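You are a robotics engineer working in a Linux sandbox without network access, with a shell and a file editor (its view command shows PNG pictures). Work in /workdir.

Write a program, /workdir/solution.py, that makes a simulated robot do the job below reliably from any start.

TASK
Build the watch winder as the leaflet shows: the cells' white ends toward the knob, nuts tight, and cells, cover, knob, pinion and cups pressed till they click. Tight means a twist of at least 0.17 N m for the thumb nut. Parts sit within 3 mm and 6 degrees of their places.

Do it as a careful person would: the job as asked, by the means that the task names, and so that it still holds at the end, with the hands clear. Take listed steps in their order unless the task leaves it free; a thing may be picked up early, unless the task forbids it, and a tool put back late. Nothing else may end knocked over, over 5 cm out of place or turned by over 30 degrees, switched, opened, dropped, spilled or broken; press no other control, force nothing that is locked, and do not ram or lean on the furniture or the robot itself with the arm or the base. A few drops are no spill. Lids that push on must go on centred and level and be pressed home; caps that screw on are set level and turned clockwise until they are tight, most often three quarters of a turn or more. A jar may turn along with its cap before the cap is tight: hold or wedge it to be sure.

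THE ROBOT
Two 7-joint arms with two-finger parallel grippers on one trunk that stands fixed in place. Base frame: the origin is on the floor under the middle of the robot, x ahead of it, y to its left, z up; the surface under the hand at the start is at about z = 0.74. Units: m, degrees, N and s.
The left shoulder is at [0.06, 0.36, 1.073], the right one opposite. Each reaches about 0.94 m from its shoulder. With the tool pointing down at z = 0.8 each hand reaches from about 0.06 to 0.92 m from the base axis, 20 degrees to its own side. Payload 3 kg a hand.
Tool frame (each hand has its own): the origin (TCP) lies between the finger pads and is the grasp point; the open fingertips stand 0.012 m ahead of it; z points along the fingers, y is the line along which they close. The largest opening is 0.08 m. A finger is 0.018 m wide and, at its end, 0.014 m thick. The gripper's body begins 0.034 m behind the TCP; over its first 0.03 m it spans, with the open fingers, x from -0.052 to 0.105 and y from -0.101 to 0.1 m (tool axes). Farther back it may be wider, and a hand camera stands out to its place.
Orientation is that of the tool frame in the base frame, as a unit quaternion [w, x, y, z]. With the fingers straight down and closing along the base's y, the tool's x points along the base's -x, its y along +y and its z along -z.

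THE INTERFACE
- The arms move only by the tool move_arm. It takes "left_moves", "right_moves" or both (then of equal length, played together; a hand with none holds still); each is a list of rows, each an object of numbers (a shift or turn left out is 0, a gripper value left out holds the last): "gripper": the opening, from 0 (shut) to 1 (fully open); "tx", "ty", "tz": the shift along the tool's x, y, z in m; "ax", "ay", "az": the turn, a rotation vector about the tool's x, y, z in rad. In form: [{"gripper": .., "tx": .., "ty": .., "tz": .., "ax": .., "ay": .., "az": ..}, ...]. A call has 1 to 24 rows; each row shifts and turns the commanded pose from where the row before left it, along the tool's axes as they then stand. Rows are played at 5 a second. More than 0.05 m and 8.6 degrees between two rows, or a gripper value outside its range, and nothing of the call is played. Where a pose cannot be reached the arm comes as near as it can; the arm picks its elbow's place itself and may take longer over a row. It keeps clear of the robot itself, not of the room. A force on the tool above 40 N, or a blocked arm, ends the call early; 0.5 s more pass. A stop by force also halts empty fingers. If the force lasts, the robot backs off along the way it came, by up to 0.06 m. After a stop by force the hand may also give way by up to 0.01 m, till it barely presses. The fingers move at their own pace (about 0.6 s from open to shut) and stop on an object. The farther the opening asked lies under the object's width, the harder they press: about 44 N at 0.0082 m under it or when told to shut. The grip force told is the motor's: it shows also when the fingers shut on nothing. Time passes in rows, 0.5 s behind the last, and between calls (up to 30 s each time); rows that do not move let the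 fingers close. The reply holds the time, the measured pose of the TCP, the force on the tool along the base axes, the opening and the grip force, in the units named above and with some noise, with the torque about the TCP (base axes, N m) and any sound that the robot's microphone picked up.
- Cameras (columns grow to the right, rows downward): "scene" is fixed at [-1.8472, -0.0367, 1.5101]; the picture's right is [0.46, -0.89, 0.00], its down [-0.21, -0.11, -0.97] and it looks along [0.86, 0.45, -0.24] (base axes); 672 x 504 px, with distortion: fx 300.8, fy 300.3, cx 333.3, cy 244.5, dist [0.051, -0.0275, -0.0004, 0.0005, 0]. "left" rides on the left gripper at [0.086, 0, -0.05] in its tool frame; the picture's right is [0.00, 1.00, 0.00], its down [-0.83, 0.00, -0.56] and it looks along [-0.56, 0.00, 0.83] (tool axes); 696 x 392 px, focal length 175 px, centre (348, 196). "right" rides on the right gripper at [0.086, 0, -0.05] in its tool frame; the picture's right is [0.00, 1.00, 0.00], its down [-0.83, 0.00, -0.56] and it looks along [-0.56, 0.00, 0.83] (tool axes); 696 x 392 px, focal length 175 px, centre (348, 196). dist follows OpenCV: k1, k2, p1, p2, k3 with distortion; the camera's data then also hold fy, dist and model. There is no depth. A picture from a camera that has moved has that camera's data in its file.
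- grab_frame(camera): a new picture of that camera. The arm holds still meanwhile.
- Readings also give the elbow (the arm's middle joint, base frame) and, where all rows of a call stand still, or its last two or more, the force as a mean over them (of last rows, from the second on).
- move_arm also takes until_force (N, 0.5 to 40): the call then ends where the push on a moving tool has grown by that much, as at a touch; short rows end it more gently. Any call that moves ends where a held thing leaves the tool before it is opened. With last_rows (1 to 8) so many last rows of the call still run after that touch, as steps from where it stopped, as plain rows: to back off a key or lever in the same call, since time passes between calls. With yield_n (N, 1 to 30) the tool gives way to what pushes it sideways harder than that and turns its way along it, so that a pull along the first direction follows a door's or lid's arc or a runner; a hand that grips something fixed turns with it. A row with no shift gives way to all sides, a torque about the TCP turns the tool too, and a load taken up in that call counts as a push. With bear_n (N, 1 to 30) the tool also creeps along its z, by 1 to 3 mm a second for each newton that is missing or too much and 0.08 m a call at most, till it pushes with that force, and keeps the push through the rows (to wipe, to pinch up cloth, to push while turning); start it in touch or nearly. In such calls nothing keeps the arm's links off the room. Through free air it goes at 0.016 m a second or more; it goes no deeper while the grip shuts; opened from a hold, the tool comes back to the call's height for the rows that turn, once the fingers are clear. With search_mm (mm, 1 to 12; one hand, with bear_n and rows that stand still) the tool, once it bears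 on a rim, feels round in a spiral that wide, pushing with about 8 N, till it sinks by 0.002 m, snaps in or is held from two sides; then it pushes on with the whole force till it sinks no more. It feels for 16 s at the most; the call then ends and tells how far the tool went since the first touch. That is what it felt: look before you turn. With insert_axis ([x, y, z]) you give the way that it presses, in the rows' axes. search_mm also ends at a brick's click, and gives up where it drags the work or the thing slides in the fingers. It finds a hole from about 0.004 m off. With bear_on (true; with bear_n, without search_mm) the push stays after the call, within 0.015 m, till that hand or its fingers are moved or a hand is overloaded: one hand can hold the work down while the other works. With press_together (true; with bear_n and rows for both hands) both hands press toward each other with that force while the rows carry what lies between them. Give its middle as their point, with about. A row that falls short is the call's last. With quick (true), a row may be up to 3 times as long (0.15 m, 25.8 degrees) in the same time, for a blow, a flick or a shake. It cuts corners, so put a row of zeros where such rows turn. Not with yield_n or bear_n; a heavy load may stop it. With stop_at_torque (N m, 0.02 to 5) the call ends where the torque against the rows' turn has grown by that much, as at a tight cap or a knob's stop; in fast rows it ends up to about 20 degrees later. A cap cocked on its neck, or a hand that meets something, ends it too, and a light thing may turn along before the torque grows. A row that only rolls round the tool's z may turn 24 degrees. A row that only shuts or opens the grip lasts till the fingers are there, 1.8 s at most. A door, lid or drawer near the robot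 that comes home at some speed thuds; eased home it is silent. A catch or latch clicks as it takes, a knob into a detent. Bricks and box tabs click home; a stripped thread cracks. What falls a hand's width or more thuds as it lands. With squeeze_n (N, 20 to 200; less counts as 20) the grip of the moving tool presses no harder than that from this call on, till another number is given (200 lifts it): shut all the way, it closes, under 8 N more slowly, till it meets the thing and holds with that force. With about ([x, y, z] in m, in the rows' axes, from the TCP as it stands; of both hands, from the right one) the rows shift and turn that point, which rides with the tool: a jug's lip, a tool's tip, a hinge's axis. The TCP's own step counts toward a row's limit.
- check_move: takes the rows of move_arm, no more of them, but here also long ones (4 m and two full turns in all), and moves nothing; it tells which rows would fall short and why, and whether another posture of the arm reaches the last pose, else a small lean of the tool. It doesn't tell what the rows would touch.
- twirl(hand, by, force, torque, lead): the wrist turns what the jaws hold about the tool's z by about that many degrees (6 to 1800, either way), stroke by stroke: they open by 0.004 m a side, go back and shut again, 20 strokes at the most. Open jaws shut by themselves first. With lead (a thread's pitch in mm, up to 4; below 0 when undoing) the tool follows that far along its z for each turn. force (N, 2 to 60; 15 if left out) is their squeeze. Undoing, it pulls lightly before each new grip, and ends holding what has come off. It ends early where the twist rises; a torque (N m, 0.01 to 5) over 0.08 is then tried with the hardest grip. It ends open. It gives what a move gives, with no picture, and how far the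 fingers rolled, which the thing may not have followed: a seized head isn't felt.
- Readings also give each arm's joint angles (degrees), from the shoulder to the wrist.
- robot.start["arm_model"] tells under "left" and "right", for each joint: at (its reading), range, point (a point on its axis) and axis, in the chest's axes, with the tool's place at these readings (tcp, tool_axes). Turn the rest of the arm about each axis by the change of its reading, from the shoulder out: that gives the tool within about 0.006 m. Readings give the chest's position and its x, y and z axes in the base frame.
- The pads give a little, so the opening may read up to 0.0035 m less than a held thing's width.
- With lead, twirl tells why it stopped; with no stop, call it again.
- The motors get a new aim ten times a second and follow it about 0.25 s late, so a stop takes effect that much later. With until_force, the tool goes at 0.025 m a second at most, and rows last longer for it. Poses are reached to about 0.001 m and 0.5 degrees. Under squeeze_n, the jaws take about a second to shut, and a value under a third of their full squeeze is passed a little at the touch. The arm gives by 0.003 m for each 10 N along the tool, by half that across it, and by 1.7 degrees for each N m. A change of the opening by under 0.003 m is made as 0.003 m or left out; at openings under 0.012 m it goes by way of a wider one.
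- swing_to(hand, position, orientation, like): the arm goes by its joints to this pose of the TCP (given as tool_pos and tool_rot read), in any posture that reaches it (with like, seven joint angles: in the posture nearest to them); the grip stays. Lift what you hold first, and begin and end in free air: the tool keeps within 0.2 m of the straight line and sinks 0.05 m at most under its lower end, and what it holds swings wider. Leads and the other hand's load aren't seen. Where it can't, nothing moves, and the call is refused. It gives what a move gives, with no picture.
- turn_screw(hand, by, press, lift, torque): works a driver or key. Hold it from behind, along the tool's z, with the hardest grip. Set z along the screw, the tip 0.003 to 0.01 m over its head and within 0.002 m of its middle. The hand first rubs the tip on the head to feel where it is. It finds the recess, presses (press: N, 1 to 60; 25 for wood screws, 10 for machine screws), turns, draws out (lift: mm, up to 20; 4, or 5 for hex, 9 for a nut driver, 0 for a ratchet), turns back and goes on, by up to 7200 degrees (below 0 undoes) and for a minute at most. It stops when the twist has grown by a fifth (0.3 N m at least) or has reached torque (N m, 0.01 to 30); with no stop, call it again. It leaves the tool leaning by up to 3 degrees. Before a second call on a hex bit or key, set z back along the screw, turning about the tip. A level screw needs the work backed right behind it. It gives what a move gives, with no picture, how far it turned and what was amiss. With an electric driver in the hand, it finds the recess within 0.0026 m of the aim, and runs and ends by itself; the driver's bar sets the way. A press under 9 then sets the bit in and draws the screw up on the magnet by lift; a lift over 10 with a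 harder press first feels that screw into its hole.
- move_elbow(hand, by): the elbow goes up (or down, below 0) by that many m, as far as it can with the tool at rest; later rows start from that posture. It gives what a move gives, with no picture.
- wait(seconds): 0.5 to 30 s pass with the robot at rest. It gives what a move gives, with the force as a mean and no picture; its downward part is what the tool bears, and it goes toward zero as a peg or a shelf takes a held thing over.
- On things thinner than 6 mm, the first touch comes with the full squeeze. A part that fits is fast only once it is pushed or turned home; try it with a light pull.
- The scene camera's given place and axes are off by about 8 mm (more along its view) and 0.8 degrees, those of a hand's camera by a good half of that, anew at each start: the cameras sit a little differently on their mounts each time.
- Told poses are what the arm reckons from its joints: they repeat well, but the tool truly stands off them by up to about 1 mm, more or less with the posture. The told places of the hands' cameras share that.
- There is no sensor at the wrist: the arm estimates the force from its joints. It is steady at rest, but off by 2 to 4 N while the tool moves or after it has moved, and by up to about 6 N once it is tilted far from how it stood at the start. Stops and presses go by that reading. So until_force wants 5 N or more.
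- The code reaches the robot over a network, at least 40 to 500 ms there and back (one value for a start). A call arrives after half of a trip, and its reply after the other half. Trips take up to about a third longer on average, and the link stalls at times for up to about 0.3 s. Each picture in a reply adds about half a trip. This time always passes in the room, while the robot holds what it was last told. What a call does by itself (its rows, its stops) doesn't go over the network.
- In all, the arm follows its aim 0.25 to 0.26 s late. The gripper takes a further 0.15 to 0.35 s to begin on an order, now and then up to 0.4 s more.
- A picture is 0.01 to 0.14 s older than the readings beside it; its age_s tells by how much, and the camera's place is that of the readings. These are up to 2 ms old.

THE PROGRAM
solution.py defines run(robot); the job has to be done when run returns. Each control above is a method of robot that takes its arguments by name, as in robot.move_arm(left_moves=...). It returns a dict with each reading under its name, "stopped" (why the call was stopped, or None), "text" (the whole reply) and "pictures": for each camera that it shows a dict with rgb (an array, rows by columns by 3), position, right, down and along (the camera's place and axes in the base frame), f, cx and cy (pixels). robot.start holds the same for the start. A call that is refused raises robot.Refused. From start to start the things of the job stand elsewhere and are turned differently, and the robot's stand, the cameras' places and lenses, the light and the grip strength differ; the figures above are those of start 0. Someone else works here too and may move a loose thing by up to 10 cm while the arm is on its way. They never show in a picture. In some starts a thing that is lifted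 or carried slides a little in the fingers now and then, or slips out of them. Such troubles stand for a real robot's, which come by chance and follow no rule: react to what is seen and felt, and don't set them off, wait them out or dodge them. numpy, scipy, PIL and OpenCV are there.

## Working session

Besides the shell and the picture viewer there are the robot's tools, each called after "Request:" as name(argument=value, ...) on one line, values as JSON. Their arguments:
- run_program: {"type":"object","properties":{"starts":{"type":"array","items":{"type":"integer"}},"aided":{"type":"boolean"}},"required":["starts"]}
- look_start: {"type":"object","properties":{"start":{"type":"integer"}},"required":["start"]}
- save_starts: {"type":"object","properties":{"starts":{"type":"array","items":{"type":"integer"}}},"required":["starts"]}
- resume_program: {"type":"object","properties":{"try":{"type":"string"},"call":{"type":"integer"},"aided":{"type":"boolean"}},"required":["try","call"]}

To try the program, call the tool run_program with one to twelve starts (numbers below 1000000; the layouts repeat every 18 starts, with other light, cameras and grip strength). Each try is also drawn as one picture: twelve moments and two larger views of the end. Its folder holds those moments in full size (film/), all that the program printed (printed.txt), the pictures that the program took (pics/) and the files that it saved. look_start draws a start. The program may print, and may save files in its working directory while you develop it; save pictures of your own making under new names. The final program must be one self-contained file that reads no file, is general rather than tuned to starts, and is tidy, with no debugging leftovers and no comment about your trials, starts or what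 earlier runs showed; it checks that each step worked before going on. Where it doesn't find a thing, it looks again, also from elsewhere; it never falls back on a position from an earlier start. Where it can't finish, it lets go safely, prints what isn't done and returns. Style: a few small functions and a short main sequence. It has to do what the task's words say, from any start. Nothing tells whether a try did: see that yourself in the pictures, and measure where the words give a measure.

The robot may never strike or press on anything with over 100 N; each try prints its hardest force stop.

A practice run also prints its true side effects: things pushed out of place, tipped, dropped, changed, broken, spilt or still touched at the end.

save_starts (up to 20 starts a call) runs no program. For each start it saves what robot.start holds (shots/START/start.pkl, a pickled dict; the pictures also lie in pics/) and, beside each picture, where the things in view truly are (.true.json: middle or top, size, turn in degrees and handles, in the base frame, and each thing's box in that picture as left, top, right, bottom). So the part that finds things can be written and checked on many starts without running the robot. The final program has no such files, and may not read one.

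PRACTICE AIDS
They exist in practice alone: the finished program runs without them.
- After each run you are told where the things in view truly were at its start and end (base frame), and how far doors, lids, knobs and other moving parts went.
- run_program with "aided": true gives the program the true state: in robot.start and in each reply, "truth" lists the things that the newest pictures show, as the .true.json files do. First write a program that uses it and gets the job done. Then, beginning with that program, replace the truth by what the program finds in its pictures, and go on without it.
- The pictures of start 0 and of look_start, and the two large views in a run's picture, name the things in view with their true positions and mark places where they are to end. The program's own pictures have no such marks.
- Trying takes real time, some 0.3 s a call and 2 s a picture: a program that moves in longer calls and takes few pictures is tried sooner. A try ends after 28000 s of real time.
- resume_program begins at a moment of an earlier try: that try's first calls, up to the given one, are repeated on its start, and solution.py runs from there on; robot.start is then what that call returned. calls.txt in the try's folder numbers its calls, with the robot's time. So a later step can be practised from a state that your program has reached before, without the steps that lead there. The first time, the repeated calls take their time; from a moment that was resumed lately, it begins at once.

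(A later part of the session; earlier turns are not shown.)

```bash
cd /workdir; cat src/a_geometry.py src/b_parts.py
```

```text
"""Builds the watch winder in the order of its leaflet, guided by the hand cameras, force and sound."""
import itertools
from dataclasses import dataclass
from functools import lru_cache

import cv2
import numpy as np
from scipy.ndimage import gaussian_filter1d, median_filter
from scipy.spatial import cKDTree
from scipy.spatial.transform import Rotation
from scipy.stats import siegelslopes

MM = 0.001
TABLE = 0.74
DOWN = np.diag([-1.0, 1.0, -1.0])


class Trouble(Exception):
    """A step did not work."""


# ---------------------------------------------------------------- poses and solids

def pose(position=(0, 0, 0), yaw=0.0, turn=None):
    """A 4 x 4 pose from a position and a yaw in degrees, or a rotation matrix."""
    result = np.eye(4)
    result[:3, :3] = Rotation.from_euler("z", yaw, degrees=True).as_matrix() if turn is None else turn
    result[:3, 3] = position
    return result


def carry(frame, points):
    return np.asarray(points) @ frame[:3, :3].T + frame[:3, 3]


def yaw_of(frame):
    return np.degrees(np.arctan2(frame[1, 0] - frame[0, 1], frame[0, 0] + frame[1, 1]))


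def raised(frame, height):
    return pose((0, 0, height)) @ frame


def apart(first, second):
    """The level distance between two poses."""
    return np.linalg.norm((first - second)[:2, 3])


def wrap(angle, period=360):
    return (angle + period / 2) % period - period / 2


def unit(vectors):
    return vectors / np.maximum(np.linalg.norm(vectors, axis=-1, keepdims=True), 1e-12)


class Solid:
    """A convex solid between two rings of corners (mm), with points along its edges.

    `edges` says which of them a camera can make out: l(ow ring), h(igh ring), s(ides).
    """

    def __init__(self, low, high, edges="lhs"):
        low, high = np.array(low, float) * MM, np.array(high, float) * MM
        self.corners = np.vstack([low, high])
        along = np.roll(low, -1, 0) - low
        top = unit(np.cross(along[0], along[1]))
        sides = unit(np.cross(along, high - low))
        self.normals = np.vstack([sides, -top, top])
        self.offsets = (self.normals * np.vstack([low, low[0], high[0]])).sum(1)
        rows = []
        for i in range(len(low)):
            lines = {"l": (low[i - 1], low[i], -top, True), "h": (high[i - 1], high[i], top, True),
                     "s": (low[i], high[i], sides[i], len(low) < 8)}
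            for start, end, face, sharp in (lines[key] for key in edges):
                count = int(np.clip(np.linalg.norm(end - start) / (2 * MM), 1, 60))
                rows += [[*(start + (end - start) * (k + 0.5) / count), *unit(end - start), *sides[i - 1], *face, sharp]
                         for k in range(count)]
        self.edges = np.array(rows).reshape(-1, 13)
        lines = zip([*low, *high, *low], [*np.roll(low, 1, 0), *np.roll(high, 1, 0), *high])
        self.cloud = np.vstack([np.linspace(a, b, int(np.linalg.norm(b - a) / (10 * MM)) + 1, False) for a, b in lines])

    def holds(self, points, margin):
        return (points @ self.normals.T < self.offsets + margin).all(-1)

    def hides(self, points, eye):
        """Whether the lines from the points to the eye pass through the solid."""
        gap = self.offsets - 0.15 * MM - points @ self.normals.T
        rate = (eye - points) @ self.normals.T
        reach = gap / np.where(abs(rate) < 1e-12, 1e-12, rate)
        enter = np.where(rate < 0, reach, 0).max(1)
        leave = np.where(rate >= 0, reach, 1).min(1)
        return enter < leave


def box(length, width, z0, z1, x=0, y=0, edges="lhs"):
    ring = [(x + a * length / 2, y + b * width / 2) for a, b in ((1, -1), (1, 1), (-1, 1), (-1, -1))]
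    return Solid([(*c, z0) for c in ring], [(*c, z1) for c in ring], edges)


def circle(diameter):
    angles = np.linspace(0, 2 * np.pi, 40 if diameter > 20 else 24, endpoint=False)
    return np.stack([np.cos(angles), np.sin(angles)], 1) * diameter / 2


def disc(diameter, z0, z1, x=0, y=0, edges="lhs"):
    ring = circle(diameter) + (x, y)
    return Solid([(*c, z0) for c in ring], [(*c, z1) for c in ring], edges)


def mark(diameter, z, x=0):
    """The rim of a hole or dial in a top face."""
    return disc(diameter, z - 0.01, z, x, edges="h")


def rod(diameter, x0, x1):
    """A cylinder that lies along x."""
    ring = circle(diameter) + (0, diameter / 2)
    return Solid([(x0, *c) for c in ring], [(x1, *c) for c in ring])


# ---------------------------------------------------------------- the things of the job

@dataclass(eq=False)
class Kind:
    """A shape, its colours from above, the turn after which it repeats (0: round) and the TCP's height in a grasp."""

    name: str
    solids: list
    patches: list = ()
    period: int = 0
    grip: float = 0
    shiny: bool = False

    def __post_init__(self):
        self.edges = np.vstack([solid.edges for solid in self.solids])
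        self.corners = np.vstack([solid.corners for solid in self.solids])
        self.cloud = np.vstack([solid.cloud for solid in self.solids])
        self.size = np.linalg.norm(self.corners, axis=1).max()
        self.height = self.corners[:, 2].max()
        self.round = bool(self.patches) and len(self.patches[0][1].corners) > 8

    def width(self, axis):
        """The width that fingers meet when they close along the axis."""
        return np.ptp(np.vstack([s.corners for s in self.solids if s.corners[:, 2].max() > (self.grip - 12) * MM]) @ axis)


@dataclass(eq=False)
class Thing:
    kind: Kind
    pose: np.ndarray

    @property
    def place(self):
        return self.pose[:3, 3]

    def hides(self, points, eye):
        inverse = np.linalg.inv(self.pose)
        points, eye = carry(inverse, points), carry(inverse, eye)
        hidden = np.zeros(len(points), bool)
        if (np.linalg.norm(np.cross(unit(eye - points), eye), axis=1) < self.kind.size).any():
            for solid in self.kind.solids:
                hidden |= solid.hides(points, eye)
        return hidden

    def touches(self, other, margin):
        if np.linalg.norm(self.place - other.place) > self.kind.size + other.kind.size + margin:
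            return False
        for outer, inner in ((self, other), (other, self)):
            points = carry(np.linalg.inv(outer.pose) @ inner.pose, inner.kind.cloud)
            points = points[np.linalg.norm(points, axis=1) < outer.kind.size + margin]
            if len(points) and any(solid.holds(points, margin).any() for solid in outer.kind.solids):
                return True
        return False


@lru_cache
def hand_shape(opening):
    """The gripper in the tool's frame, at an opening in whole mm."""
    solids = [HOUSING.solids[0]]
    for side in (1, -1):
        rings = [[(x * wide, side * opening / 2 + (side + y) * thick / 2, z) for x, y in ((1, -1), (1, 1), (-1, 1), (-1, -1))]
                 for wide, thick, z in ((13, 30, -34), (10, 15, 13))]
        solids.append(Solid(*rings, edges=""))
    return Kind("hand", solids)


def mirrored(make):
    return [make(side) for side in (1, -1)]


# Colours beside the table's, as logarithms: red over green, green over blue, lightness.
DARK, BLACK, STEEL, CREAM = (0.15, 0.1, -0.9), (0.1, 0.1, -1.2), (0.14, 0.11, 0.15), (0.17, 0.18, 0.3)
GOLD, BROWN, WOOD, WINE = (0.35, 0.82, -0.15), (0.48, 0.34, -0.53), (0.4, 0.48, -0.1), (0.68, 0.04, -0.86)
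RED, GREEN, BLUE = (0.95, 0.27, -0.3), (-0.38, 0.4, -0.36), (0.0, -0.15, -0.25)

HOUSING = Kind("gripper and camera", [box(70, 210, -100, -33, edges=""), box(162, 54, -100, -33, 27, edges="")])
BASE = Kind("base", [box(223.9, 110, 3.7, 21.7),
                     *mirrored(lambda s: disc(6, 22, 70, 98 * s, 20, "")),
                     *mirrored(lambda s: disc(14, 22, 36, 52 * s, 20, "")),
                     *mirrored(lambda s: disc(6, 36, 58, 52 * s, 20, "")),
                     *mirrored(lambda s: disc(6, 22, 45, 17.5 * s, 20, "")),
                     *mirrored(lambda s: box(4, 21, 22, 36, 57 * s, -38, "")),
                     box(6, 21, 22, 36, 0, -38, ""), box(110, 21, 22, 24, 0, -38, ""), disc(6, 22, 32, 86, -38, "")],
            [(DARK, box(224, 110, 0, 22)), ((0.1, 0.1, -0.2), box(116, 21, 0, 22, 0, -38))], 360, 24)
CELL = Kind("cell", [rod(13.7, -24.5, 12.5), rod(13.7, 12.5, 24.3)],
            [(GREEN, box(49, 14, 0, 8)), (CREAM, box(12, 14, 0, 8, 18.5))], 360, 13)
COVER = Kind("cover", [box(124.8, 28.3, 0, 20.3)], [(BROWN, box(125, 28, 0, 20))], 180, 20)
KNOB = Kind("knob", [disc(24, 0, 14, edges="lh"), disc(21.5, 14, 16, edges="h")], [(STEEL, disc(23, 0, 16))], 0, 18, shiny=True)
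MOTOR = Kind("motor", [box(20, 24, 0, 23, edges=""), box(20, 24, 23, 25, edges="h"), disc(3, 25, 38, edges="")],
             [(RED, box(20, 24, 0, 25))], 180, 30)
PINION = Kind("pinion", [disc(16.4, 0, 8), disc(12, 8, 14, edges="hs"), mark(3, 14)], [(RED, disc(16, 0, 10))], 0, 13.5)
SMALL_GEAR = Kind("small gear", [disc(20, 0, 5), disc(12, 5, 13, edges="hs"), mark(4, 13)],
                  [(CREAM, disc(18, 0, 9)), ((0.15, 0.15, -0.2), disc(4, 0, 9))], 0, 18)
LARGE_GEAR = Kind("large gear", [disc(48.6, 0, 5), disc(15.3, 5, 23, edges="s"), disc(9.6, 23, 32, edges="hs")],
                  [(GOLD, disc(48, 0, 5))], 0, 22)
SPACER = Kind("spacer", [disc(16, 0, 29), mark(7.7, 29)], [(STEEL, disc(16, 0, 29)), (BLACK, disc(7.7, 0, 29))], 0, 27)
BRIDGE = Kind("bridge", [box(215.8, 31.7, 0, 6), box(60.4, 18.4, 5.99, 6, edges="h"),
                         *mirrored(lambda s: mark(7.4, 6, 98 * s)), *mirrored(lambda s: mark(17.7, 6, 52 * s))],
              [(GOLD, box(216, 32, 0, 20)), (BROWN, box(60, 18, 0, 20))], 180, 10)
NUT = Kind("thumb nut", [disc(23.8, 4, 13), disc(12, 0, 4, edges=""), mark(6.2, 13)],
           [(GOLD, disc(24, 0, 13)), (DARK, disc(6, 0, 13))], 0, 14)
CUP = Kind("cup", [disc(57.8, 2, 27), mark(53, 27)], [(WINE, disc(58, 0, 20))], 0, 24)
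WATCH = [disc(51.7, 0, 23, edges="ls"), disc(46, 23, 25, edges="h"), disc(38, 26, 37, edges="h"), mark(34.4, 37)]
GOLD_WATCH = Kind("gold watch", WATCH, [((0.2, 0.35, 0.05), disc(50, 0, 33)), (CREAM, disc(33, 0, 33))], 360, 30)
SILVER_WATCH = Kind("silver watch", WATCH, [((0.17, 0.18, 0), disc(50, 0, 35)), (BLUE, disc(33, 0, 35))], 360, 30)
CELL_REST = Kind("cell rest", [box(132, 28, 0, 7.8), box(128, 26, 7.8, 15, edges="")], [(WOOD, box(132, 28, 0, 8))], 180)
BRIDGE_REST = Kind("bridge rest", [box(162, 50, 0, 5), *mirrored(lambda s: box(14, 58, 0, 14, 72 * s))])
LEAFLET = Kind("leaflet", [Solid([(193, -218, 0), (193, 218, 0), (0, 218, 0), (0, -218, 0)],
                                 [(97, -218, 265), (97, 218, 265), (96, 218, 265), (96, -218, 265)])])
WATCHES = (GOLD_WATCH, SILVER_WATCH)
PARTS = [BRIDGE, COVER, CUP, LARGE_GEAR, GOLD_WATCH, SILVER_WATCH, CELL, MOTOR, NUT, PINION, SPACER, SMALL_GEAR, KNOB]


@dataclass(eq=False)
class Seat:
    """A part's place on the base (mm) and, as heights over that place, where its guide begins and where it first bears."""

    kind: Kind
    place: tuple
    guide: float
    stop: float = 0
    click: float = 0  # where a fingertip presses it till it clicks

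    def on(self, base):
        return base @ pose(np.array(self.place) * MM)


SEATS = [*mirrored(lambda s: Seat(CELL, (29 * s, -38, 25), 10, 5.5, 14)),
         Seat(KNOB, (86, -38, 22), 10, 1.3, 16), Seat(COVER, (0, -38, 22), 15, 1.3, 21),
         Seat(MOTOR, (0, 20, 8), 14), Seat(PINION, (0, 20, 35), 11, 1.3, 14),
         *mirrored(lambda s: Seat(SMALL_GEAR, (17.5 * s, 20, 36), 9.5)),
         *mirrored(lambda s: Seat(LARGE_GEAR, (52 * s, 20, 36), 22.5)),
         *mirrored(lambda s: Seat(SPACER, (98 * s, 20, 22), 47.5)),
         Seat(BRIDGE, (0, 20, 51), 19),
         *mirrored(lambda s: Seat(NUT, (98 * s, 20, 57), 13, 6)),
         *mirrored(lambda s: Seat(CUP, (52 * s, 20, 59), 9, 1.3, 12)),
         Seat(GOLD_WATCH, (-52, 20, 71), 15), Seat(SILVER_WATCH, (52, 20, 71), 15)]
```

```bash
cd /workdir; cat src/c_edges.py src/c_search.py src/d_arm.py
```

```text
# ---------------------------------------------------------------- measuring by edges

class View:
    """A picture of a hand camera, with the hand as it stood."""

    def __init__(self, picture, arm):
        axes = np.stack([picture[key] for key in ("right", "down", "along")], 1)
        self.told = pose(picture["position"], turn=Rotation.from_matrix(axes).as_matrix())
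        self.lens = np.array([[picture["f"], 0, picture["cx"] - 0.5], [0, picture["f"], picture["cy"] - 0.5], [0, 0, 1]])
        self.image = picture["rgb"]
        self.arm, self.tool = arm, arm.tool
        self.hand = Thing(hand_shape(round(arm.opening / MM)), arm.tool)

    @property
    def camera(self):
        return self.told @ self.arm.mount

    def project(self, points):
        local = carry(np.linalg.inv(self.camera), points) @ self.lens.T
        return local[..., :2] / np.maximum(local[..., 2:], 1e-6)

    def frames(self, pixels, margin=4):
        return ((pixels > margin) & (pixels < np.array(self.image.shape[1::-1]) - 1 - margin)).all(-1)


def sample(image, pixels):
    pixels = np.clip(pixels, -9, 9999).astype(np.float32)
    return np.float32(cv2.remap(image, pixels[..., 0], pixels[..., 1], cv2.INTER_LINEAR, borderMode=cv2.BORDER_REPLICATE))


def outline(thing, view, blockers):
    """The edge points of a thing that the view shows, their pixels and the edges' normals there."""
    eye = view.camera[:3, 3]
    edges = thing.kind.edges
    sight = carry(np.linalg.inv(thing.pose), eye) - edges[:, :3]
    first, second = (sight * edges[:, 6:9]).sum(1) > 0, (sight * edges[:, 9:12]).sum(1) > 0
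    edges = edges[(first ^ second) | (first & second & (edges[:, 12] > 0))]
    points, along = carry(thing.pose, edges[:, :3]), edges[:, 3:6] @ thing.pose[:3, :3].T
    seen = view.frames(view.project(points))
    for other in {thing, view.hand, *blockers}:
        seen[seen] = ~other.hides(points[seen], eye)
    pixels = view.project(points[seen])
    normals = unit(view.project(points[seen] + along[seen] * 1e-4) - pixels) @ np.array([[0, -1], [1, 0]])
    return points[seen], pixels, normals


def edge_offsets(view, pixels, normals, reach):
    """How far along each normal the picture's nearest strong edge lies, and how clear it is."""
    steps = np.arange(-reach - 1, reach + 1.01, 0.25)
    lines = pixels[:, None] + normals[:, None] * steps[:, None]
    profile = sum(sample(view.image, lines + side * normals[:, None, ::-1] * (1, -1)) for side in (-0.8, 0, 0.8)) / 3
    slope = cv2.GaussianBlur(np.linalg.norm(profile[:, 6:] - profile[:, :-6], axis=2), (7, 1), 1.5)
    before, here, after, steps = slope[:, :-2], slope[:, 1:-1], slope[:, 2:], steps[4:-4]
    peaks = here * (here >= before) * (here > after)
    best = np.arange(len(pixels)), (peaks * np.exp(-0.5 * (steps / reach) ** 2)).argmax(1)
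    shift = (before - after)[best] / np.minimum(2 * (before - 2 * here + after)[best], -1e-6)
    return steps[best[1]] + 0.25 * np.clip(shift, -1, 1), np.clip((peaks[best] - 5) / 20, 0, 1)


def twist(step):
    return pose(step[:3], turn=Rotation.from_rotvec(step[3:]).as_matrix())


def edge_equations(thing, view, blockers, reach):
    """Per edge point: its offset, its clarity and how a twist of the thing or the camera moves it."""
    points, pixels, normals = outline(thing, view, blockers)
    if len(points) == 0:
        return np.zeros((0, 14))
    local = carry(np.linalg.inv(view.camera), points)
    lean = (normals * local[:, :2]).sum(1) / local[:, 2]
    by_camera = np.column_stack([normals, -lean]) * view.lens[0, 0] / local[:, 2:]
    by_thing = by_camera @ view.camera[:3, :3].T @ thing.pose[:3, :3]
    own = carry(np.linalg.inv(thing.pose), points)
    return np.column_stack([*edge_offsets(view, pixels, normals, reach), by_thing, np.cross(own, by_thing),
                            -by_camera, -np.cross(local, by_camera)])


def refine(things, views, play, blockers=(), reaches=(3, 2, 1.5), mount_play=(0, 0, 0, 0, 0, 0)):
    """Fits the things' poses, and on request the camera's mount, to the edges in the views.

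    The plays are the expected errors in mm and degrees. Returns the share of edges that agree.
    """
    scale = np.tile(np.repeat([MM, np.pi / 180], 3), len(things) + 1) * np.concatenate([play] * len(things) + [mount_play])
    moved, agreement = np.zeros(len(scale)), 0.0
    for reach in reaches:
        blocks = [np.vstack([edge_equations(thing, view, blockers, reach) for view in views]) for thing in things]
        offsets, clarity = np.vstack(blocks)[:, :2].T
        if len(offsets) < 10:
            return 0.0
        rows = np.vstack([np.hstack([np.kron(np.eye(len(things))[i], block[:, 2:8]), block[:, 8:]])
                          for i, block in enumerate(blocks)]) * scale
        step = np.zeros(len(scale))
        for width in reach * np.array([0.6, 0.4, 0.3, 0.25, 0.25, 0.25]):
            weights = clarity / (1 + ((rows @ step - offsets) / width) ** 2)
            step = np.linalg.solve(rows.T @ (rows * weights[:, None]) + np.eye(len(scale)), rows.T @ (weights * offsets) - moved)
        moved += step
        *shifts, mount_shift = (step * scale).reshape(-1, 6)
        for thing, shift in zip(things, shifts):
            thing.pose = thing.pose @ twist(shift)
        views[0].arm.mount = views[0].arm.mount @ twist(mount_shift)
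        agreement = np.mean(clarity * (abs(rows @ step - offsets) < 0.8))
    return agreement


def measure(thing, views, blockers=(), reaches=(4, 2, 1.5)):
    """Fits the place of a thing that stands level at a known height; a long one could slip along its edges, so from several starts."""
    start, best = thing.pose, -1.0
    for offset in [(0, 0)] + [(7, 0), (-7, 0), (0, 6), (0, -6), (14, 0), (-14, 0)] * (not thing.kind.round):
        trial = Thing(thing.kind, start @ pose(np.array([*offset, 0]) * MM))
        agreement = refine([trial], views, (3, 3, 0, 0, 0, 0 if thing.kind.round else 4), blockers, reaches)
        if agreement > best + 0.05:
            thing.pose, best = trial.pose, agreement
        if best > 0.85:
            break
    return best


# ---------------------------------------------------------------- finding by colour

class Chart:
    """Views laid over each other as if seen from straight above, in colours relative to the table's."""

    def __init__(self, views, table=None, screens=(), low=(0.24, -0.72), high=(1.2, 0.64)):
        self.views, self.low, self.high = views, np.array(low), np.array(high)
        self.layers = [weighted_colours(view, table, screens) for view in views]

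    def colours(self, height, grid):
        plane = np.array([[grid, 0, self.low[0]], [0, grid, self.low[1]], [0, 0, TABLE + height], [0, 0, 1]])
        total = sum(cv2.warpPerspective(layer, view.lens @ np.linalg.inv(view.camera)[:3] @ plane,
                                        np.int32((self.high - self.low) / grid), flags=cv2.INTER_LINEAR | cv2.WARP_INVERSE_MAP)
                    for view, layer in zip(self.views, self.layers))
        return total[..., :3] / (total[..., 3:] + 1e-12), total[..., 3] > 0

    def table(self, grid=3 * MM):
        """The outline of the table top, and the leaflet: it stands where the bare top ends nearest."""
        colours, seen = self.colours(0, grid)
        bare = cv2.morphologyEx(np.uint8(seen & (np.linalg.norm(colours[..., :2], axis=2) < 0.14)), cv2.MORPH_OPEN, np.ones((5, 5)))
        rim = max(cv2.findContours(bare, cv2.RETR_EXTERNAL, cv2.CHAIN_APPROX_NONE)[0], key=cv2.contourArea)[:, 0]
        bulky = cv2.morphologyEx(1 - bare, cv2.MORPH_OPEN, np.ones((55, 55)))
        bulky[:, :int((0.55 - self.low[0]) / grid)] = 0
        across = np.arange(rim[:, 1].min() + 20, rim[:, 1].max() - 20)
        ends = np.column_stack([(bare * (bulky.cumsum(1) == 0)).cumsum(1).argmax(1)[across], across]) * grid + self.low
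        rows = int(0.42 / grid)
        foot = ends[np.convolve(ends[:, 0], np.ones(rows), "valid").argmin():][:rows]
        slope, offset = siegelslopes(foot[:, 0], foot[:, 1])
        middle = foot[:, 1].mean()
        leaflet = Thing(LEAFLET, pose((offset + slope * middle, middle, TABLE), -np.degrees(np.arctan(slope))))
        corners = cv2.boxPoints(cv2.minAreaRect(rim)) * grid + self.low
        return Solid(*[np.insert(corners, 2, z, 1) / MM for z in (0, 2)], edges=""), leaflet

    def matches(self, kind, claimed, count):
        """The best places for a kind on the table outside the claimed things, as scores and things."""
        grid = 1.5 * MM if kind.round else np.clip(kind.size / 20, 3 * MM, 5 * MM)
        height = kind.patches[0][1].corners[-1, 2]
        stress = np.float32([1, 1, 0.1 if kind.shiny else 0.5])
        colours = self.colours(height, grid)[0] * stress
        planes, energy = cv2.split(colours), (colours ** 2).sum(2)
        best, turn = np.zeros((2, *energy.shape), np.float32)
        for yaw in np.arange(0, 1 if kind.round else kind.period, np.degrees(2 * grid / kind.size)):
            paint, mask = template(kind, yaw, grid)
            paint = paint * stress
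            overlap = sum(cv2.filter2D(plane, -1, paint[..., c]) for c, plane in enumerate(planes))
            score = 2 * overlap / ((paint ** 2).sum() + cv2.filter2D(energy, -1, mask))
            turn[score > best], best = yaw, np.maximum(best, score)
        for _ in range(count):
            for thing in claimed:
                hull = cv2.convexHull(np.int32((carry(thing.pose, thing.kind.corners)[:, :2] - self.low) / grid))
                cv2.polylines(cv2.fillConvexPoly(best, hull, 0), [hull], True, 0, int(np.ptp(kind.corners[:, 1]) * 0.8 / grid))
            row, column = np.unravel_index(best.argmax(), best.shape)
            place = *(self.low + grid * np.array([column, row])), TABLE + max(0, height - kind.height)
            claimed = [Thing(kind, pose(place, turn[row, column]))]
            yield best[row, column], claimed[0]

    def find(self, kind, claimed, count, least=0.25):
        """Up to so many things of a kind that match by their colours and by their edges."""
        rated = []
        for score, thing in list(self.matches(kind, claimed, count + 4)):
            views = sorted(self.views, key=lambda view: np.linalg.norm(view.camera[:3, 3] - thing.place)
                           - view.frames(view.project(thing.place), 20))
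            views = [view for view in views[:2] if view.arm is views[0].arm]
            rated.append((score * measure(thing, views, reaches=(5, 3, 2, 1.5)), thing))
        return [thing for rating, thing in sorted(rated, key=lambda pair: -pair[0])[:count] if rating > least]


def weighted_colours(view, table, screens):
    """A view's colours times their weights, and the weights: highest straight under the camera."""
    eye = view.camera[:3, 3]
    pixels = np.indices(view.image.shape[:2])[::-1].transpose(1, 2, 0)
    rays = unit(np.insert(pixels, 2, 1, 2) @ (view.camera[:3, :3] @ np.linalg.inv(view.lens)).T)
    weight = np.float32(np.clip(-rays[..., 2], 0, 1) ** 10 / (eye[2] - TABLE) ** 2)
    if table:
        weight *= table.holds(eye + rays * (TABLE - eye[2]) / np.minimum(rays[..., 2:], -0.01), -12 * MM)
    for thing in (view.hand, *screens):
        for solid in thing.kind.solids:
            points = carry(thing.pose, solid.cloud)
            points = points[(points - eye) @ view.camera[:3, 2] > 0.01]
            if len(points):
                cv2.fillConvexPoly(weight, cv2.convexHull(np.int32(view.project(points))), 0)
    spots = view.project(list(itertools.product(np.arange(0.5, 0.85, 0.01), np.arange(-0.55, 0.5, 0.01), [TABLE])))
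    spots = spots[np.argsort(-sample(weight, spots[None])[0] * view.frames(spots))[:1200]]
    colours = np.log(np.float32(view.image) + 8)
    colours -= np.median(sample(colours, spots[None])[0], 0)
    return np.dstack([colours @ np.float32([[1, 0, 1 / 3], [-1, 1, 1 / 3], [0, -1, 1 / 3]]) * weight[..., None], weight])


def template(kind, yaw, grid):
    """A kind's colours from above, and a mask of it with a narrow rim."""
    half = int(kind.size / grid) + 5
    paint = np.zeros((8 * half + 4, 8 * half + 4, 4), np.float32)
    for colour, solid in kind.patches:
        corners = carry(pose(yaw=yaw), solid.corners)[:, :2] / grid * 4 + 4 * half + 1.5
        cv2.fillConvexPoly(paint, cv2.convexHull(np.int32(corners * 16)), (*colour, 1), shift=4)
    paint = cv2.resize(paint, None, fx=0.25, fy=0.25, interpolation=cv2.INTER_AREA)
    return paint[..., :3], np.float32(cv2.distanceTransform(np.uint8(paint[..., 3] < 0.5), cv2.DIST_L2, 3) <= 4)


def turn_to_crown(watch, views):
    """Sets a watch's x toward its crown: the hands tell roughly where that is, the hour marks exactly."""
    angles, hands, marks = np.radians(np.arange(360)), 0, 0
    spokes = np.stack([np.cos(angles), np.sin(angles), 0 * angles], 1)
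    for view in views:
        grey = sample(view.image, view.project(carry(watch.pose, np.arange(3, 16)[:, None, None] * MM * spokes + (0, 0, 37 * MM)))).sum(2)
        contrast = abs(grey - median_filter(grey, (1, 91), mode="wrap"))
        hands += np.roll(contrast[:10].mean(0), -33) + np.roll(contrast[:6].mean(0), -148)
        marks += contrast[10:].mean(0) @ np.exp(12j * angles)
    rough = gaussian_filter1d(hands, 4, mode="wrap").argmax()
    watch.pose = watch.pose @ pose(yaw=rough + wrap(np.angle(marks, deg=True) / 12 - rough, 30))


# ---------------------------------------------------------------- the arms

def hand_pose(position, yaw, lean=(0, 0, 0)):
    """The tool pointing down at a yaw, then leaned by a rotation vector in degrees."""
    return pose(position, turn=Rotation.from_rotvec(lean, degrees=True).as_matrix() @ pose(yaw=yaw)[:3, :3] @ DOWN)


def lean_of(tool):
    axis = np.cross([0, 0, -1], tool[:3, 2])
    return unit(axis) * np.degrees(np.arctan2(np.linalg.norm(axis), -tool[2, 2]))


def at_height(tool, height):
    return raised(tool, height - tool[2, 3])


class Arm:
    """An arm with its gripper, its camera and the grasp in which it holds something."""

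    def __init__(self, robot, name, side):
        self.robot, self.name, self.side = robot, name, side
        self.shoulder = np.array([0.06, 0.36 * side, 1.073])
        self.parking = hand_pose((0.35, 0.55 * side, 1.05), 0)
        self.mount, self.grasp, self.clicked = np.eye(4), None, False
        self.read(robot.start)

    def read(self, reply):
        w, x, y, z = reply[f"{self.name}_tool_rot"]
        self.tool = pose(reply[f"{self.name}_tool_pos"], turn=Rotation.from_quat([x, y, z, w]).as_matrix())
        self.opening, self.text = reply[f"{self.name}_grip_width"], reply.get("text", "")
        self.clicked |= "snap" in self.text

    def call(self, control, **arguments):
        """Runs one of the robot's controls; tells whether nothing stopped the arm."""
        try:
            reply = control(**arguments)
        except self.robot.Refused as refusal:
            raise Trouble(f"the robot refused: {refusal}") from refusal
        self.read(reply)
        if self.grasp and "left the tool" in self.text:
            name, self.grasp = self.grasp.thing.kind.name, None
            raise Trouble(f"the {name} slipped out of the fingers")
        return not reply["stopped"]

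    def easy_yaw(self, point):
        """The tool's yaw over a point with the last joint in the middle of its range."""
        return np.degrees(np.arctan2(point[1] - self.shoulder[1], point[0] - self.shoulder[0])) - 45 * self.side

    def wrist_turn(self, tool):
        return wrap(yaw_of(tool[:3, :3] @ DOWN) - self.easy_yaw(tool[:3, 3]))

    def strain(self, tool):
        """How near a pose is to the limits of the wrist, the stretch and the way across the body; 1 is at them."""
        flange = tool[:3, 3] - 0.2104 * tool[:3, 2] - self.shoulder
        stretch = np.hypot(flange @ tool[:3, 2], np.linalg.norm(np.cross(flange, tool[:3, 2])) - 0.088)
        turn = abs(self.wrist_turn(tool)) + 0.5 * np.linalg.norm(lean_of(tool))
        return np.array([turn / 152, abs(stretch - 0.468) / 0.24, max(0, -self.side * tool[1, 3] / 0.26)])

    def path(self, start, target, step):
        """Poses on the straight way to the target, turning the way that the wrist allows."""
        ends = np.array([[*end[:3, 3], self.wrist_turn(end) + self.easy_yaw(end[:3, 3]), *lean_of(end)] for end in (start, target)])
        change = ends[1] - ends[0]
        count = int(max(np.linalg.norm(change[:3]) / step, np.linalg.norm(change[3:]) / 8)) + 1
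        return [hand_pose(state[:3], state[3], state[4:]) for state in np.linspace(*ends, count + 1)]

    def play(self, rows, **options):
        return self.call(self.robot.move_arm, **{f"{self.name}_moves": rows}, **options)

    def move(self, target, step=0.04, opening=None, **options):
        poses, rows = self.path(self.tool, target, step), []
        for before, after in zip(poses, poses[1:]):
            shift = np.linalg.inv(before) @ after
            values = [*shift[:3, 3], *Rotation.from_matrix(shift[:3, :3]).as_rotvec()]
            rows.append(dict(zip(("tx", "ty", "tz", "ax", "ay", "az"), map(float, values))))
        if opening is not None:
            rows[0]["gripper"] = opening / 0.08
        return all(self.play(rows[first:first + 24], **options) for first in range(0, len(rows), 24))

    def go(self, target, **options):
        """A move through free air, which has to arrive."""
        for _ in range(2):
            if not self.move(target, **options):
                break
            if np.abs(self.tool - target)[:3, 3].max() < 8 * MM and np.abs(self.tool - target).max() < 0.05:
                return
            self.call(self.robot.move_elbow, hand=self.name, by=0.3)
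        raise Trouble(f"the {self.name} arm did not get where it was sent")

    def settle(self, target):
        """Corrects what the joints leave over at the target."""
        for _ in range(5):
            error = abs(self.tool - target)
            if (error[:3, 3] < (0.25 * MM, 0.25 * MM, 0.7 * MM)).all() and error.max() < 0.003 or not self.move(target):
                break

    def feel(self, goal, beyond=4 * MM):
        """Goes down toward the goal till something bears; returns the height that is left."""
        self.move(raised(goal, -beyond), step=2 * MM, until_force=6)
        return self.tool[2, 3] - goal[2, 3]

    def bear(self, goal, force, rows, **options):
        """Pushes down with a force; returns the height that is left."""
        self.play([{}] * rows, bear_n=force, **options)
        return self.tool[2, 3] - goal[2, 3]

    def grip(self, opening):
        self.play([{"gripper": opening / 0.08}], squeeze_n=200)

    def lift(self, height=0.03):
        target = raised(self.tool, height)
        if not self.move(target, step=10 * MM):
            self.go(target, step=4 * MM)

    def let_go(self):
        self.grasp = None
        self.grip(min(self.opening + 7 * MM, 0.08))
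        self.lift()

    def look(self):
        return View(self.robot.grab_frame(camera=self.name)["pictures"][self.name], self)
```

```bash
cd /workdir; cat src/e_bench.py src/f_plans.py
```

```text
# ---------------------------------------------------------------- the bench and the ways over it

TRAVEL = TABLE + 0.15


class Bench:
    """The arms and what is known of the table and the things on it."""

    def __init__(self, robot):
        self.arms = [Arm(robot, "left", 1), Arm(robot, "right", -1)]
        self.table = self.leaflet = self.base = None
        self.rests, self.loose, self.done, self.surveys = [], [], [], 0

    def seated(self):
        return [Thing(seat.kind, seat.on(self.base.pose)) for seat in self.done]

    def things(self, but=None):
        return [thing for thing in (self.leaflet, self.base, *self.rests, *self.seated(), *self.loose) if thing and thing is not but]

    def allows(self, arm, tool, opening=0.08, but=None, limit=1.0, margin=3 * MM):
        """Whether the arm reaches the pose with its hand clear of the table and of all things but one."""
        hand = [Thing(kind, tool) for kind in (hand_shape(round(opening / MM)), HOUSING)]
        return (arm.strain(tool).max() < limit and carry(tool, HOUSING.corners)[:, 2].min() > TABLE + margin
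                and not any(piece.touches(thing, margin) for piece in hand for thing in self.things(but)))

    def travel(self, arm, target, opening=None):
        """Takes the hand up, across and down to the target, with the other arm out of the way."""
        for other in self.arms:
            if other is not arm and target is not arm.parking and apart(other.tool, other.parking) > 0.02:
                self.travel(other, other.parking)
        start, end = (at_height(tool, max(tool[2, 3], TRAVEL)) for tool in (arm.tool, target))
        way = [end]
        if not all(self.allows(arm, tool, limit=1.03) for tool in arm.path(start, end, 0.03)[1:-1]):
            way = [pose((0.55 - tool[0, 3], 0, 0)) @ tool for tool in (start, end)] + way
        if start[2, 3] > arm.tool[2, 3] + 5 * MM:
            arm.go(start)
        for tool in way:
            arm.go(tool, opening=opening)
        if end[2, 3] > target[2, 3] + 5 * MM:
            arm.go(target)

    def park(self):
        for arm in self.arms:
            self.travel(arm, arm.parking)


# ---------------------------------------------------------------- looking round

def look_from(bench, arm, tools):
    views = []
    for tool in tools:
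        if bench.allows(arm, tool, margin=15 * MM):
            bench.travel(arm, tool, opening=0.08)
            views.append(arm.look())
    return views


def sweep(bench, arm, rows):
    """Views of the arm's half of the table, leaning back for its near edge; each survey takes them from other places."""
    shift = (0, 0.05, -0.04)[bench.surveys % 3]
    return look_from(bench, arm, [hand_pose((x, (y + shift) * arm.side, TABLE + 0.19), 0, (0, 15 * (x < 0.5), 0))
                                  for k, x in enumerate(rows) for y in (0.42, 0.14)[::(-1) ** k]])


def calibrate(bench, arm, marks):
    """Fits the camera's mount to views of large things from several sides."""
    outward = np.append((bench.base.place - arm.shoulder)[:2], 0)
    stretch, outward = min(np.linalg.norm(outward), 0.74), unit(outward)
    yaw, lean = arm.easy_yaw(bench.base.place) + 45 * arm.side, 25 * np.cross((0, 0, 1), outward)
    for back in np.arange(0, 0.3, 0.02):
        tools = [at_height(hand_pose(arm.shoulder + outward * (stretch - back - more), yaw + turn, lean * leaned), TRAVEL)
                 for more, turn, leaned in ((0, -90, 0), (0, 0, 0), (0, 90, 0), (0.08, 0, 0), (0.05, 0, 1))]
        if all(bench.allows(arm, tool, margin=15 * MM) for tool in tools):
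            break
    views = look_from(bench, arm, tools)
    for reaches in ((10, 6, 4), (6, 3, 2, 1.5)):
        agreement = refine(marks, views, (5, 5, 0, 0, 0, 3), marks, reaches, mount_play=(5, 5, 5, 1, 1, 1))
    if agreement < 0.4:
        arm.mount = np.eye(4)
        raise Trouble(f"the {arm.name} camera's pictures do not agree")


def take_stock(bench, views, kinds):
    """Finds the base, the rests and the parts that are still to be fitted, large things first."""
    chart = Chart(views, bench.table, [bench.leaflet])
    if not (bench.done and measure(bench.base, views, bench.seated()) > 0.5):
        bench.base = next(iter(chart.find(BASE, [bench.leaflet], 1, least=0.08)), None)
    if not bench.base:
        raise Trouble("the base is not to be seen")
    bench.loose, bench.rests = [], [rest for rest in bench.rests if rest.kind is BRIDGE_REST]
    bench.rests += chart.find(CELL_REST, [bench.leaflet, bench.base], 1)
    for kind in kinds:
        wanted = sum(seat.kind is kind for seat in SEATS[len(bench.done):])
        bench.loose += chart.find(kind, [thing for thing in bench.things() if thing.kind is not BRIDGE_REST], wanted)
    for bridge in (thing for thing in bench.loose if thing.kind is BRIDGE):
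        bench.rests = [rest for rest in bench.rests if rest.kind is CELL_REST] + [Thing(BRIDGE_REST, at_height(bridge.pose, TABLE))]


def survey(bench):
    """Looks over the whole table: the near half first, which tells where the leaflet stands."""
    bench.surveys += 1
    views = [view for arm in bench.arms for view in sweep(bench, arm, (0.4, 0.58))]
    if not bench.done:
        bench.table, bench.leaflet = Chart(views).table()
    views += [view for arm in bench.arms[::-1] for view in sweep(bench, arm, (0.71, 0.82))]
    untried = [arm for arm in bench.arms if np.allclose(arm.mount, np.eye(4))]
    if untried:
        take_stock(bench, views, (BRIDGE, COVER, CUP))
    for arm in untried:
        calibrate(bench, arm, [bench.base, *bench.loose])
    take_stock(bench, views, PARTS)


def update_around(bench, view, place):
    """Follows the loose things near a place that are no longer where they were."""
    chart = None
    for thing in bench.loose:
        if np.linalg.norm(thing.place - place) < 0.14 and view.frames(view.project(thing.place), 10):
            others, trial = bench.things(but=thing), Thing(thing.kind, thing.pose)
            agreement = measure(trial, [view], others)
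            if agreement < 0.5:
                chart = chart or Chart([view], bench.table, [bench.leaflet], place[:2] - 0.25, place[:2] + 0.25)
                for found in chart.find(thing.kind, [other for other in others if other.kind is not BRIDGE_REST], 1):
                    if measure(found, [view], others) > agreement + 0.1:
                        trial, agreement = found, 1
            if agreement > 0.3:
                thing.pose = pose(trial.place, yaw_of(thing.pose if thing.kind.round else trial.pose))


def locate_base(bench, views, load=()):
    """Measures the base anew; if it has been moved, searches for it in the same views."""
    base, blockers = bench.base, [*bench.seated(), *bench.loose, *load]
    trial = Thing(BASE, base.pose)
    if measure(trial, views, blockers) < 0.55:
        chart = Chart(views[:1], bench.table, [bench.leaflet, *load], base.place[:2] - 0.25, base.place[:2] + 0.25)
        trial = next(iter(chart.find(BASE, [bench.leaflet], 1)), None)
        if not trial:
            raise Trouble("the base is not where it was")
        trial.pose = trial.pose @ pose(yaw=180 * (trial.pose[:3, 0] @ base.pose[:3, 0] < 0))
    moved, base.pose = apart(base.pose, trial.pose), trial.pose
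    return moved


# ---------------------------------------------------------------- choosing grasps and places

SLANTS = list(itertools.product((0, 15, -15, 30, -30), (0, 10, -10, 20, -20, 30, -30, 42, -42, 52, -52)))
DRAGGED = (box(224, 110, 0, 40), box(20, 40, 0, 40, 0, -57))


@dataclass(eq=False)
class Grasp:
    """An arm's hold on a thing: the tool's pose in the thing's frame and the width between the pads."""

    arm: Arm
    thing: Thing
    offset: np.ndarray
    width: float

    @property
    def tool(self):
        return self.thing.pose @ self.offset

    @property
    def load(self):
        return Thing(self.thing.kind, self.arm.tool @ np.linalg.inv(self.offset))


def effort(arm, tool):
    return (arm.strain(tool) ** 4).sum() + 0.3 * (apart(arm.tool, arm.parking) < 0.02)


def leaned(place, yaw, lean):
    """A tool leaned about its closing axis, raised so that the fingers' corners come no lower."""
    turn = np.radians(lean)
    lift = (12 * np.cos(turn) + 9 * abs(np.sin(turn)) - 12) * MM
    return raised(hand_pose(np.array(place) * MM, yaw) @ twist((0, 0, 0, 0, turn, 0)), lift)


def grasps(bench, thing, slants=((0, 0),)):
    """The grasps that reach the thing and are clear of all else, the square and easy ones first."""
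    kind = thing.kind
    for skew, lean in slants:
        offsets = [leaned((0, 0, kind.grip), yaw + skew, lean) for yaw in range(0, 360, 15 if kind.round else 90)]
        choices = [Grasp(arm, thing, offset, kind.width(offset[:3, 1])) for arm in bench.arms for offset in offsets]
        for grasp in sorted(choices, key=lambda grasp: effort(grasp.arm, grasp.tool)):
            if (grasp.width < 0.065 and bench.allows(grasp.arm, grasp.tool, grasp.width + 10 * MM, but=thing)
                    and not Thing(HOUSING, grasp.tool).touches(thing, 3 * MM)):
                yield grasp


def seatings(bench, grasp, seat):
    """The turns of a grasped part at which the arm reaches its seat with the fingers across the base, easiest first."""
    tools = {turn: seat.on(bench.base.pose) @ pose(yaw=turn) @ grasp.offset for turn in range(0, 360, seat.kind.period or 15)}
    return sorted((effort(grasp.arm, tool), turn) for turn, tool in tools.items()
                  if grasp.arm.strain(tool).max() < 1 and (seat.kind in WATCHES or abs(tool[:3, 1] @ bench.base.pose[:3, 1]) > 0.999))


def direct_grasp(bench, parts, seat):
    """The easiest upright grasp that takes one of the parts to the seat, if there is one."""
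    rated = [(effort(grasp.arm, grasp.tool) + cost, grasp)
             for part in parts for grasp in grasps(bench, part) for cost, _ in seatings(bench, grasp, seat)[:1]]
    return min(rated, key=lambda pair: pair[0])[1] if rated else None


def free_spots(bench, thing, others):
    """Places on the table with room for the thing and the fingers, the nearest first."""
    spots = np.array(list(itertools.product(np.arange(0.3, 0.85, 0.015), np.arange(-0.55, 0.55, 0.015), [TABLE])))
    spots = spots[bench.table.holds(spots + (0, 0, 0.01), -thing.kind.size - 0.03)]
    room = cKDTree(np.vstack([carry(other.pose, other.kind.cloud)[:, :2] for other in others])).query(spots[:, :2])[0]
    for other in others:
        room[other.kind.solids[0].holds(carry(np.linalg.inv(other.pose), spots), 5 * MM)] = 0
    shortfall = np.maximum(thing.kind.corners[:, 1].max() + 0.045 - room, 0)
    order = np.argsort(np.linalg.norm(spots - thing.place, axis=1) + 30 * shortfall)
    return spots[order[shortfall[order] < 0.03]]


def stopover(bench, grasp, seat=None, keep_clear=()):
    """A pose on the table to which the grasp can take its thing, and from which that can go to its seat."""
    arm, kind, others = grasp.arm, grasp.thing.kind, [*bench.things(but=grasp.thing), *keep_clear]
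    takers = [other for other in bench.arms if not seat or reaches_over(other, seat.on(bench.base.pose)[:3, 3])]
    for spot in free_spots(bench, grasp.thing, others):
        if any(reaches_over(other, spot, 0.9) for other in takers):
            places = [pose(spot, yaw) for yaw in range(0, 360, 30)]
            for place in sorted(places, key=lambda place: effort(arm, place @ grasp.offset))[:8]:
                if (bench.allows(arm, place @ grasp.offset, grasp.width + 10 * MM, but=grasp.thing, limit=0.95, margin=8 * MM)
                        and not any(Thing(kind, place).touches(other, 15 * MM) for other in others)):
                    was, grasp.thing.pose = grasp.thing.pose, place
                    onward = not seat or direct_grasp(bench, [grasp.thing], seat)
                    grasp.thing.pose = was
                    if onward:
                        return place
    return None


def reaches_over(arm, point, limit=0.99):
    return arm.strain(hand_pose(point + (0, 0, 0.02), arm.easy_yaw(point))).max() < limit


def workable(bench, base, spare=0.0):
    """Whether a base in this pose leaves an upright hand room and reach at each seat and at the bridge."""
    places = np.array([seat.on(base)[:3, 3] for seat in SEATS])
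    feet = carry(np.linalg.inv(bench.leaflet.pose), places) * (1, 1, 0)
    hands = [thing.pose @ leaned((0, 0, BRIDGE.grip), 0, 0) for thing in bench.loose if thing.kind is BRIDGE]
    return (not LEAFLET.solids[0].holds(feet, 0.08 + spare).any()
            and all(any(reaches_over(arm, place, 0.98 - spare / 0.24) for arm in bench.arms) for place in places)
            and not any(Thing(HOUSING, hand).touches(Thing(BASE, base), 4 * MM + spare / 2) for hand in hands))


def base_route(bench):
    """Poses along which to slide the base to a workable place, and the loose things that lie in that way."""
    start, others = np.array([*bench.base.place[:2], yaw_of(bench.base.pose)]), bench.things(but=bench.base)
    points = np.vstack([carry(other.pose, other.kind.cloud) for other in others])
    owners = np.repeat(np.arange(len(others)), [len(other.kind.cloud) for other in others])
    near = (np.linalg.norm(points - bench.base.place, axis=1) < 0.35) & (points[:, 2] < TABLE + 0.04)
    points, owners, best = points[near], owners[near], (np.inf, None, None)
    for change in itertools.product(np.arange(-0.15, 0.01, 0.01), np.arange(-0.1, 0.11, 0.02), range(-90, 91, 10)):
        cost = np.linalg.norm(np.multiply(change, (1, 1, 0.0015)))
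        if cost < best[0]:
            route = [pose((x, y, TABLE), yaw) for x, y, yaw in np.linspace(start, start + change, 9)[1:]]
            swept = np.any([solid.holds(carry(np.linalg.inv(step), points), 8 * MM) for step in route for solid in DRAGGED], 0)
            in_way = [others[owner] for owner in set(owners[swept])]
            cost += sum(0.1 if thing in bench.loose and thing.kind is not BRIDGE else np.inf for thing in in_way)
            if cost < best[0] and workable(bench, route[-1], spare=0.012):
                best = cost, route, in_way
    if not best[1]:
        raise Trouble("there is no room to draw the base within reach")
    return best[1:]


def base_grasp(bench, route):
    """A grasp of the base, by the motor's pocket and the front edge, that can follow the route."""
    for lean, yaw, arm in itertools.product((0, 3, -3, 6, -6), (0, 180), bench.arms):
        offset = leaned((0, -23.5, BASE.grip + 6 - 12), yaw, lean) @ pose((0, 0, -6 * MM))
        if all(bench.allows(arm, step @ offset, 0.071, but=bench.base) for step in (bench.base.pose, *route)):
            return Grasp(arm, bench.base, offset, 0.0625)
    raise Trouble("no hand gets hold of the base")
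```

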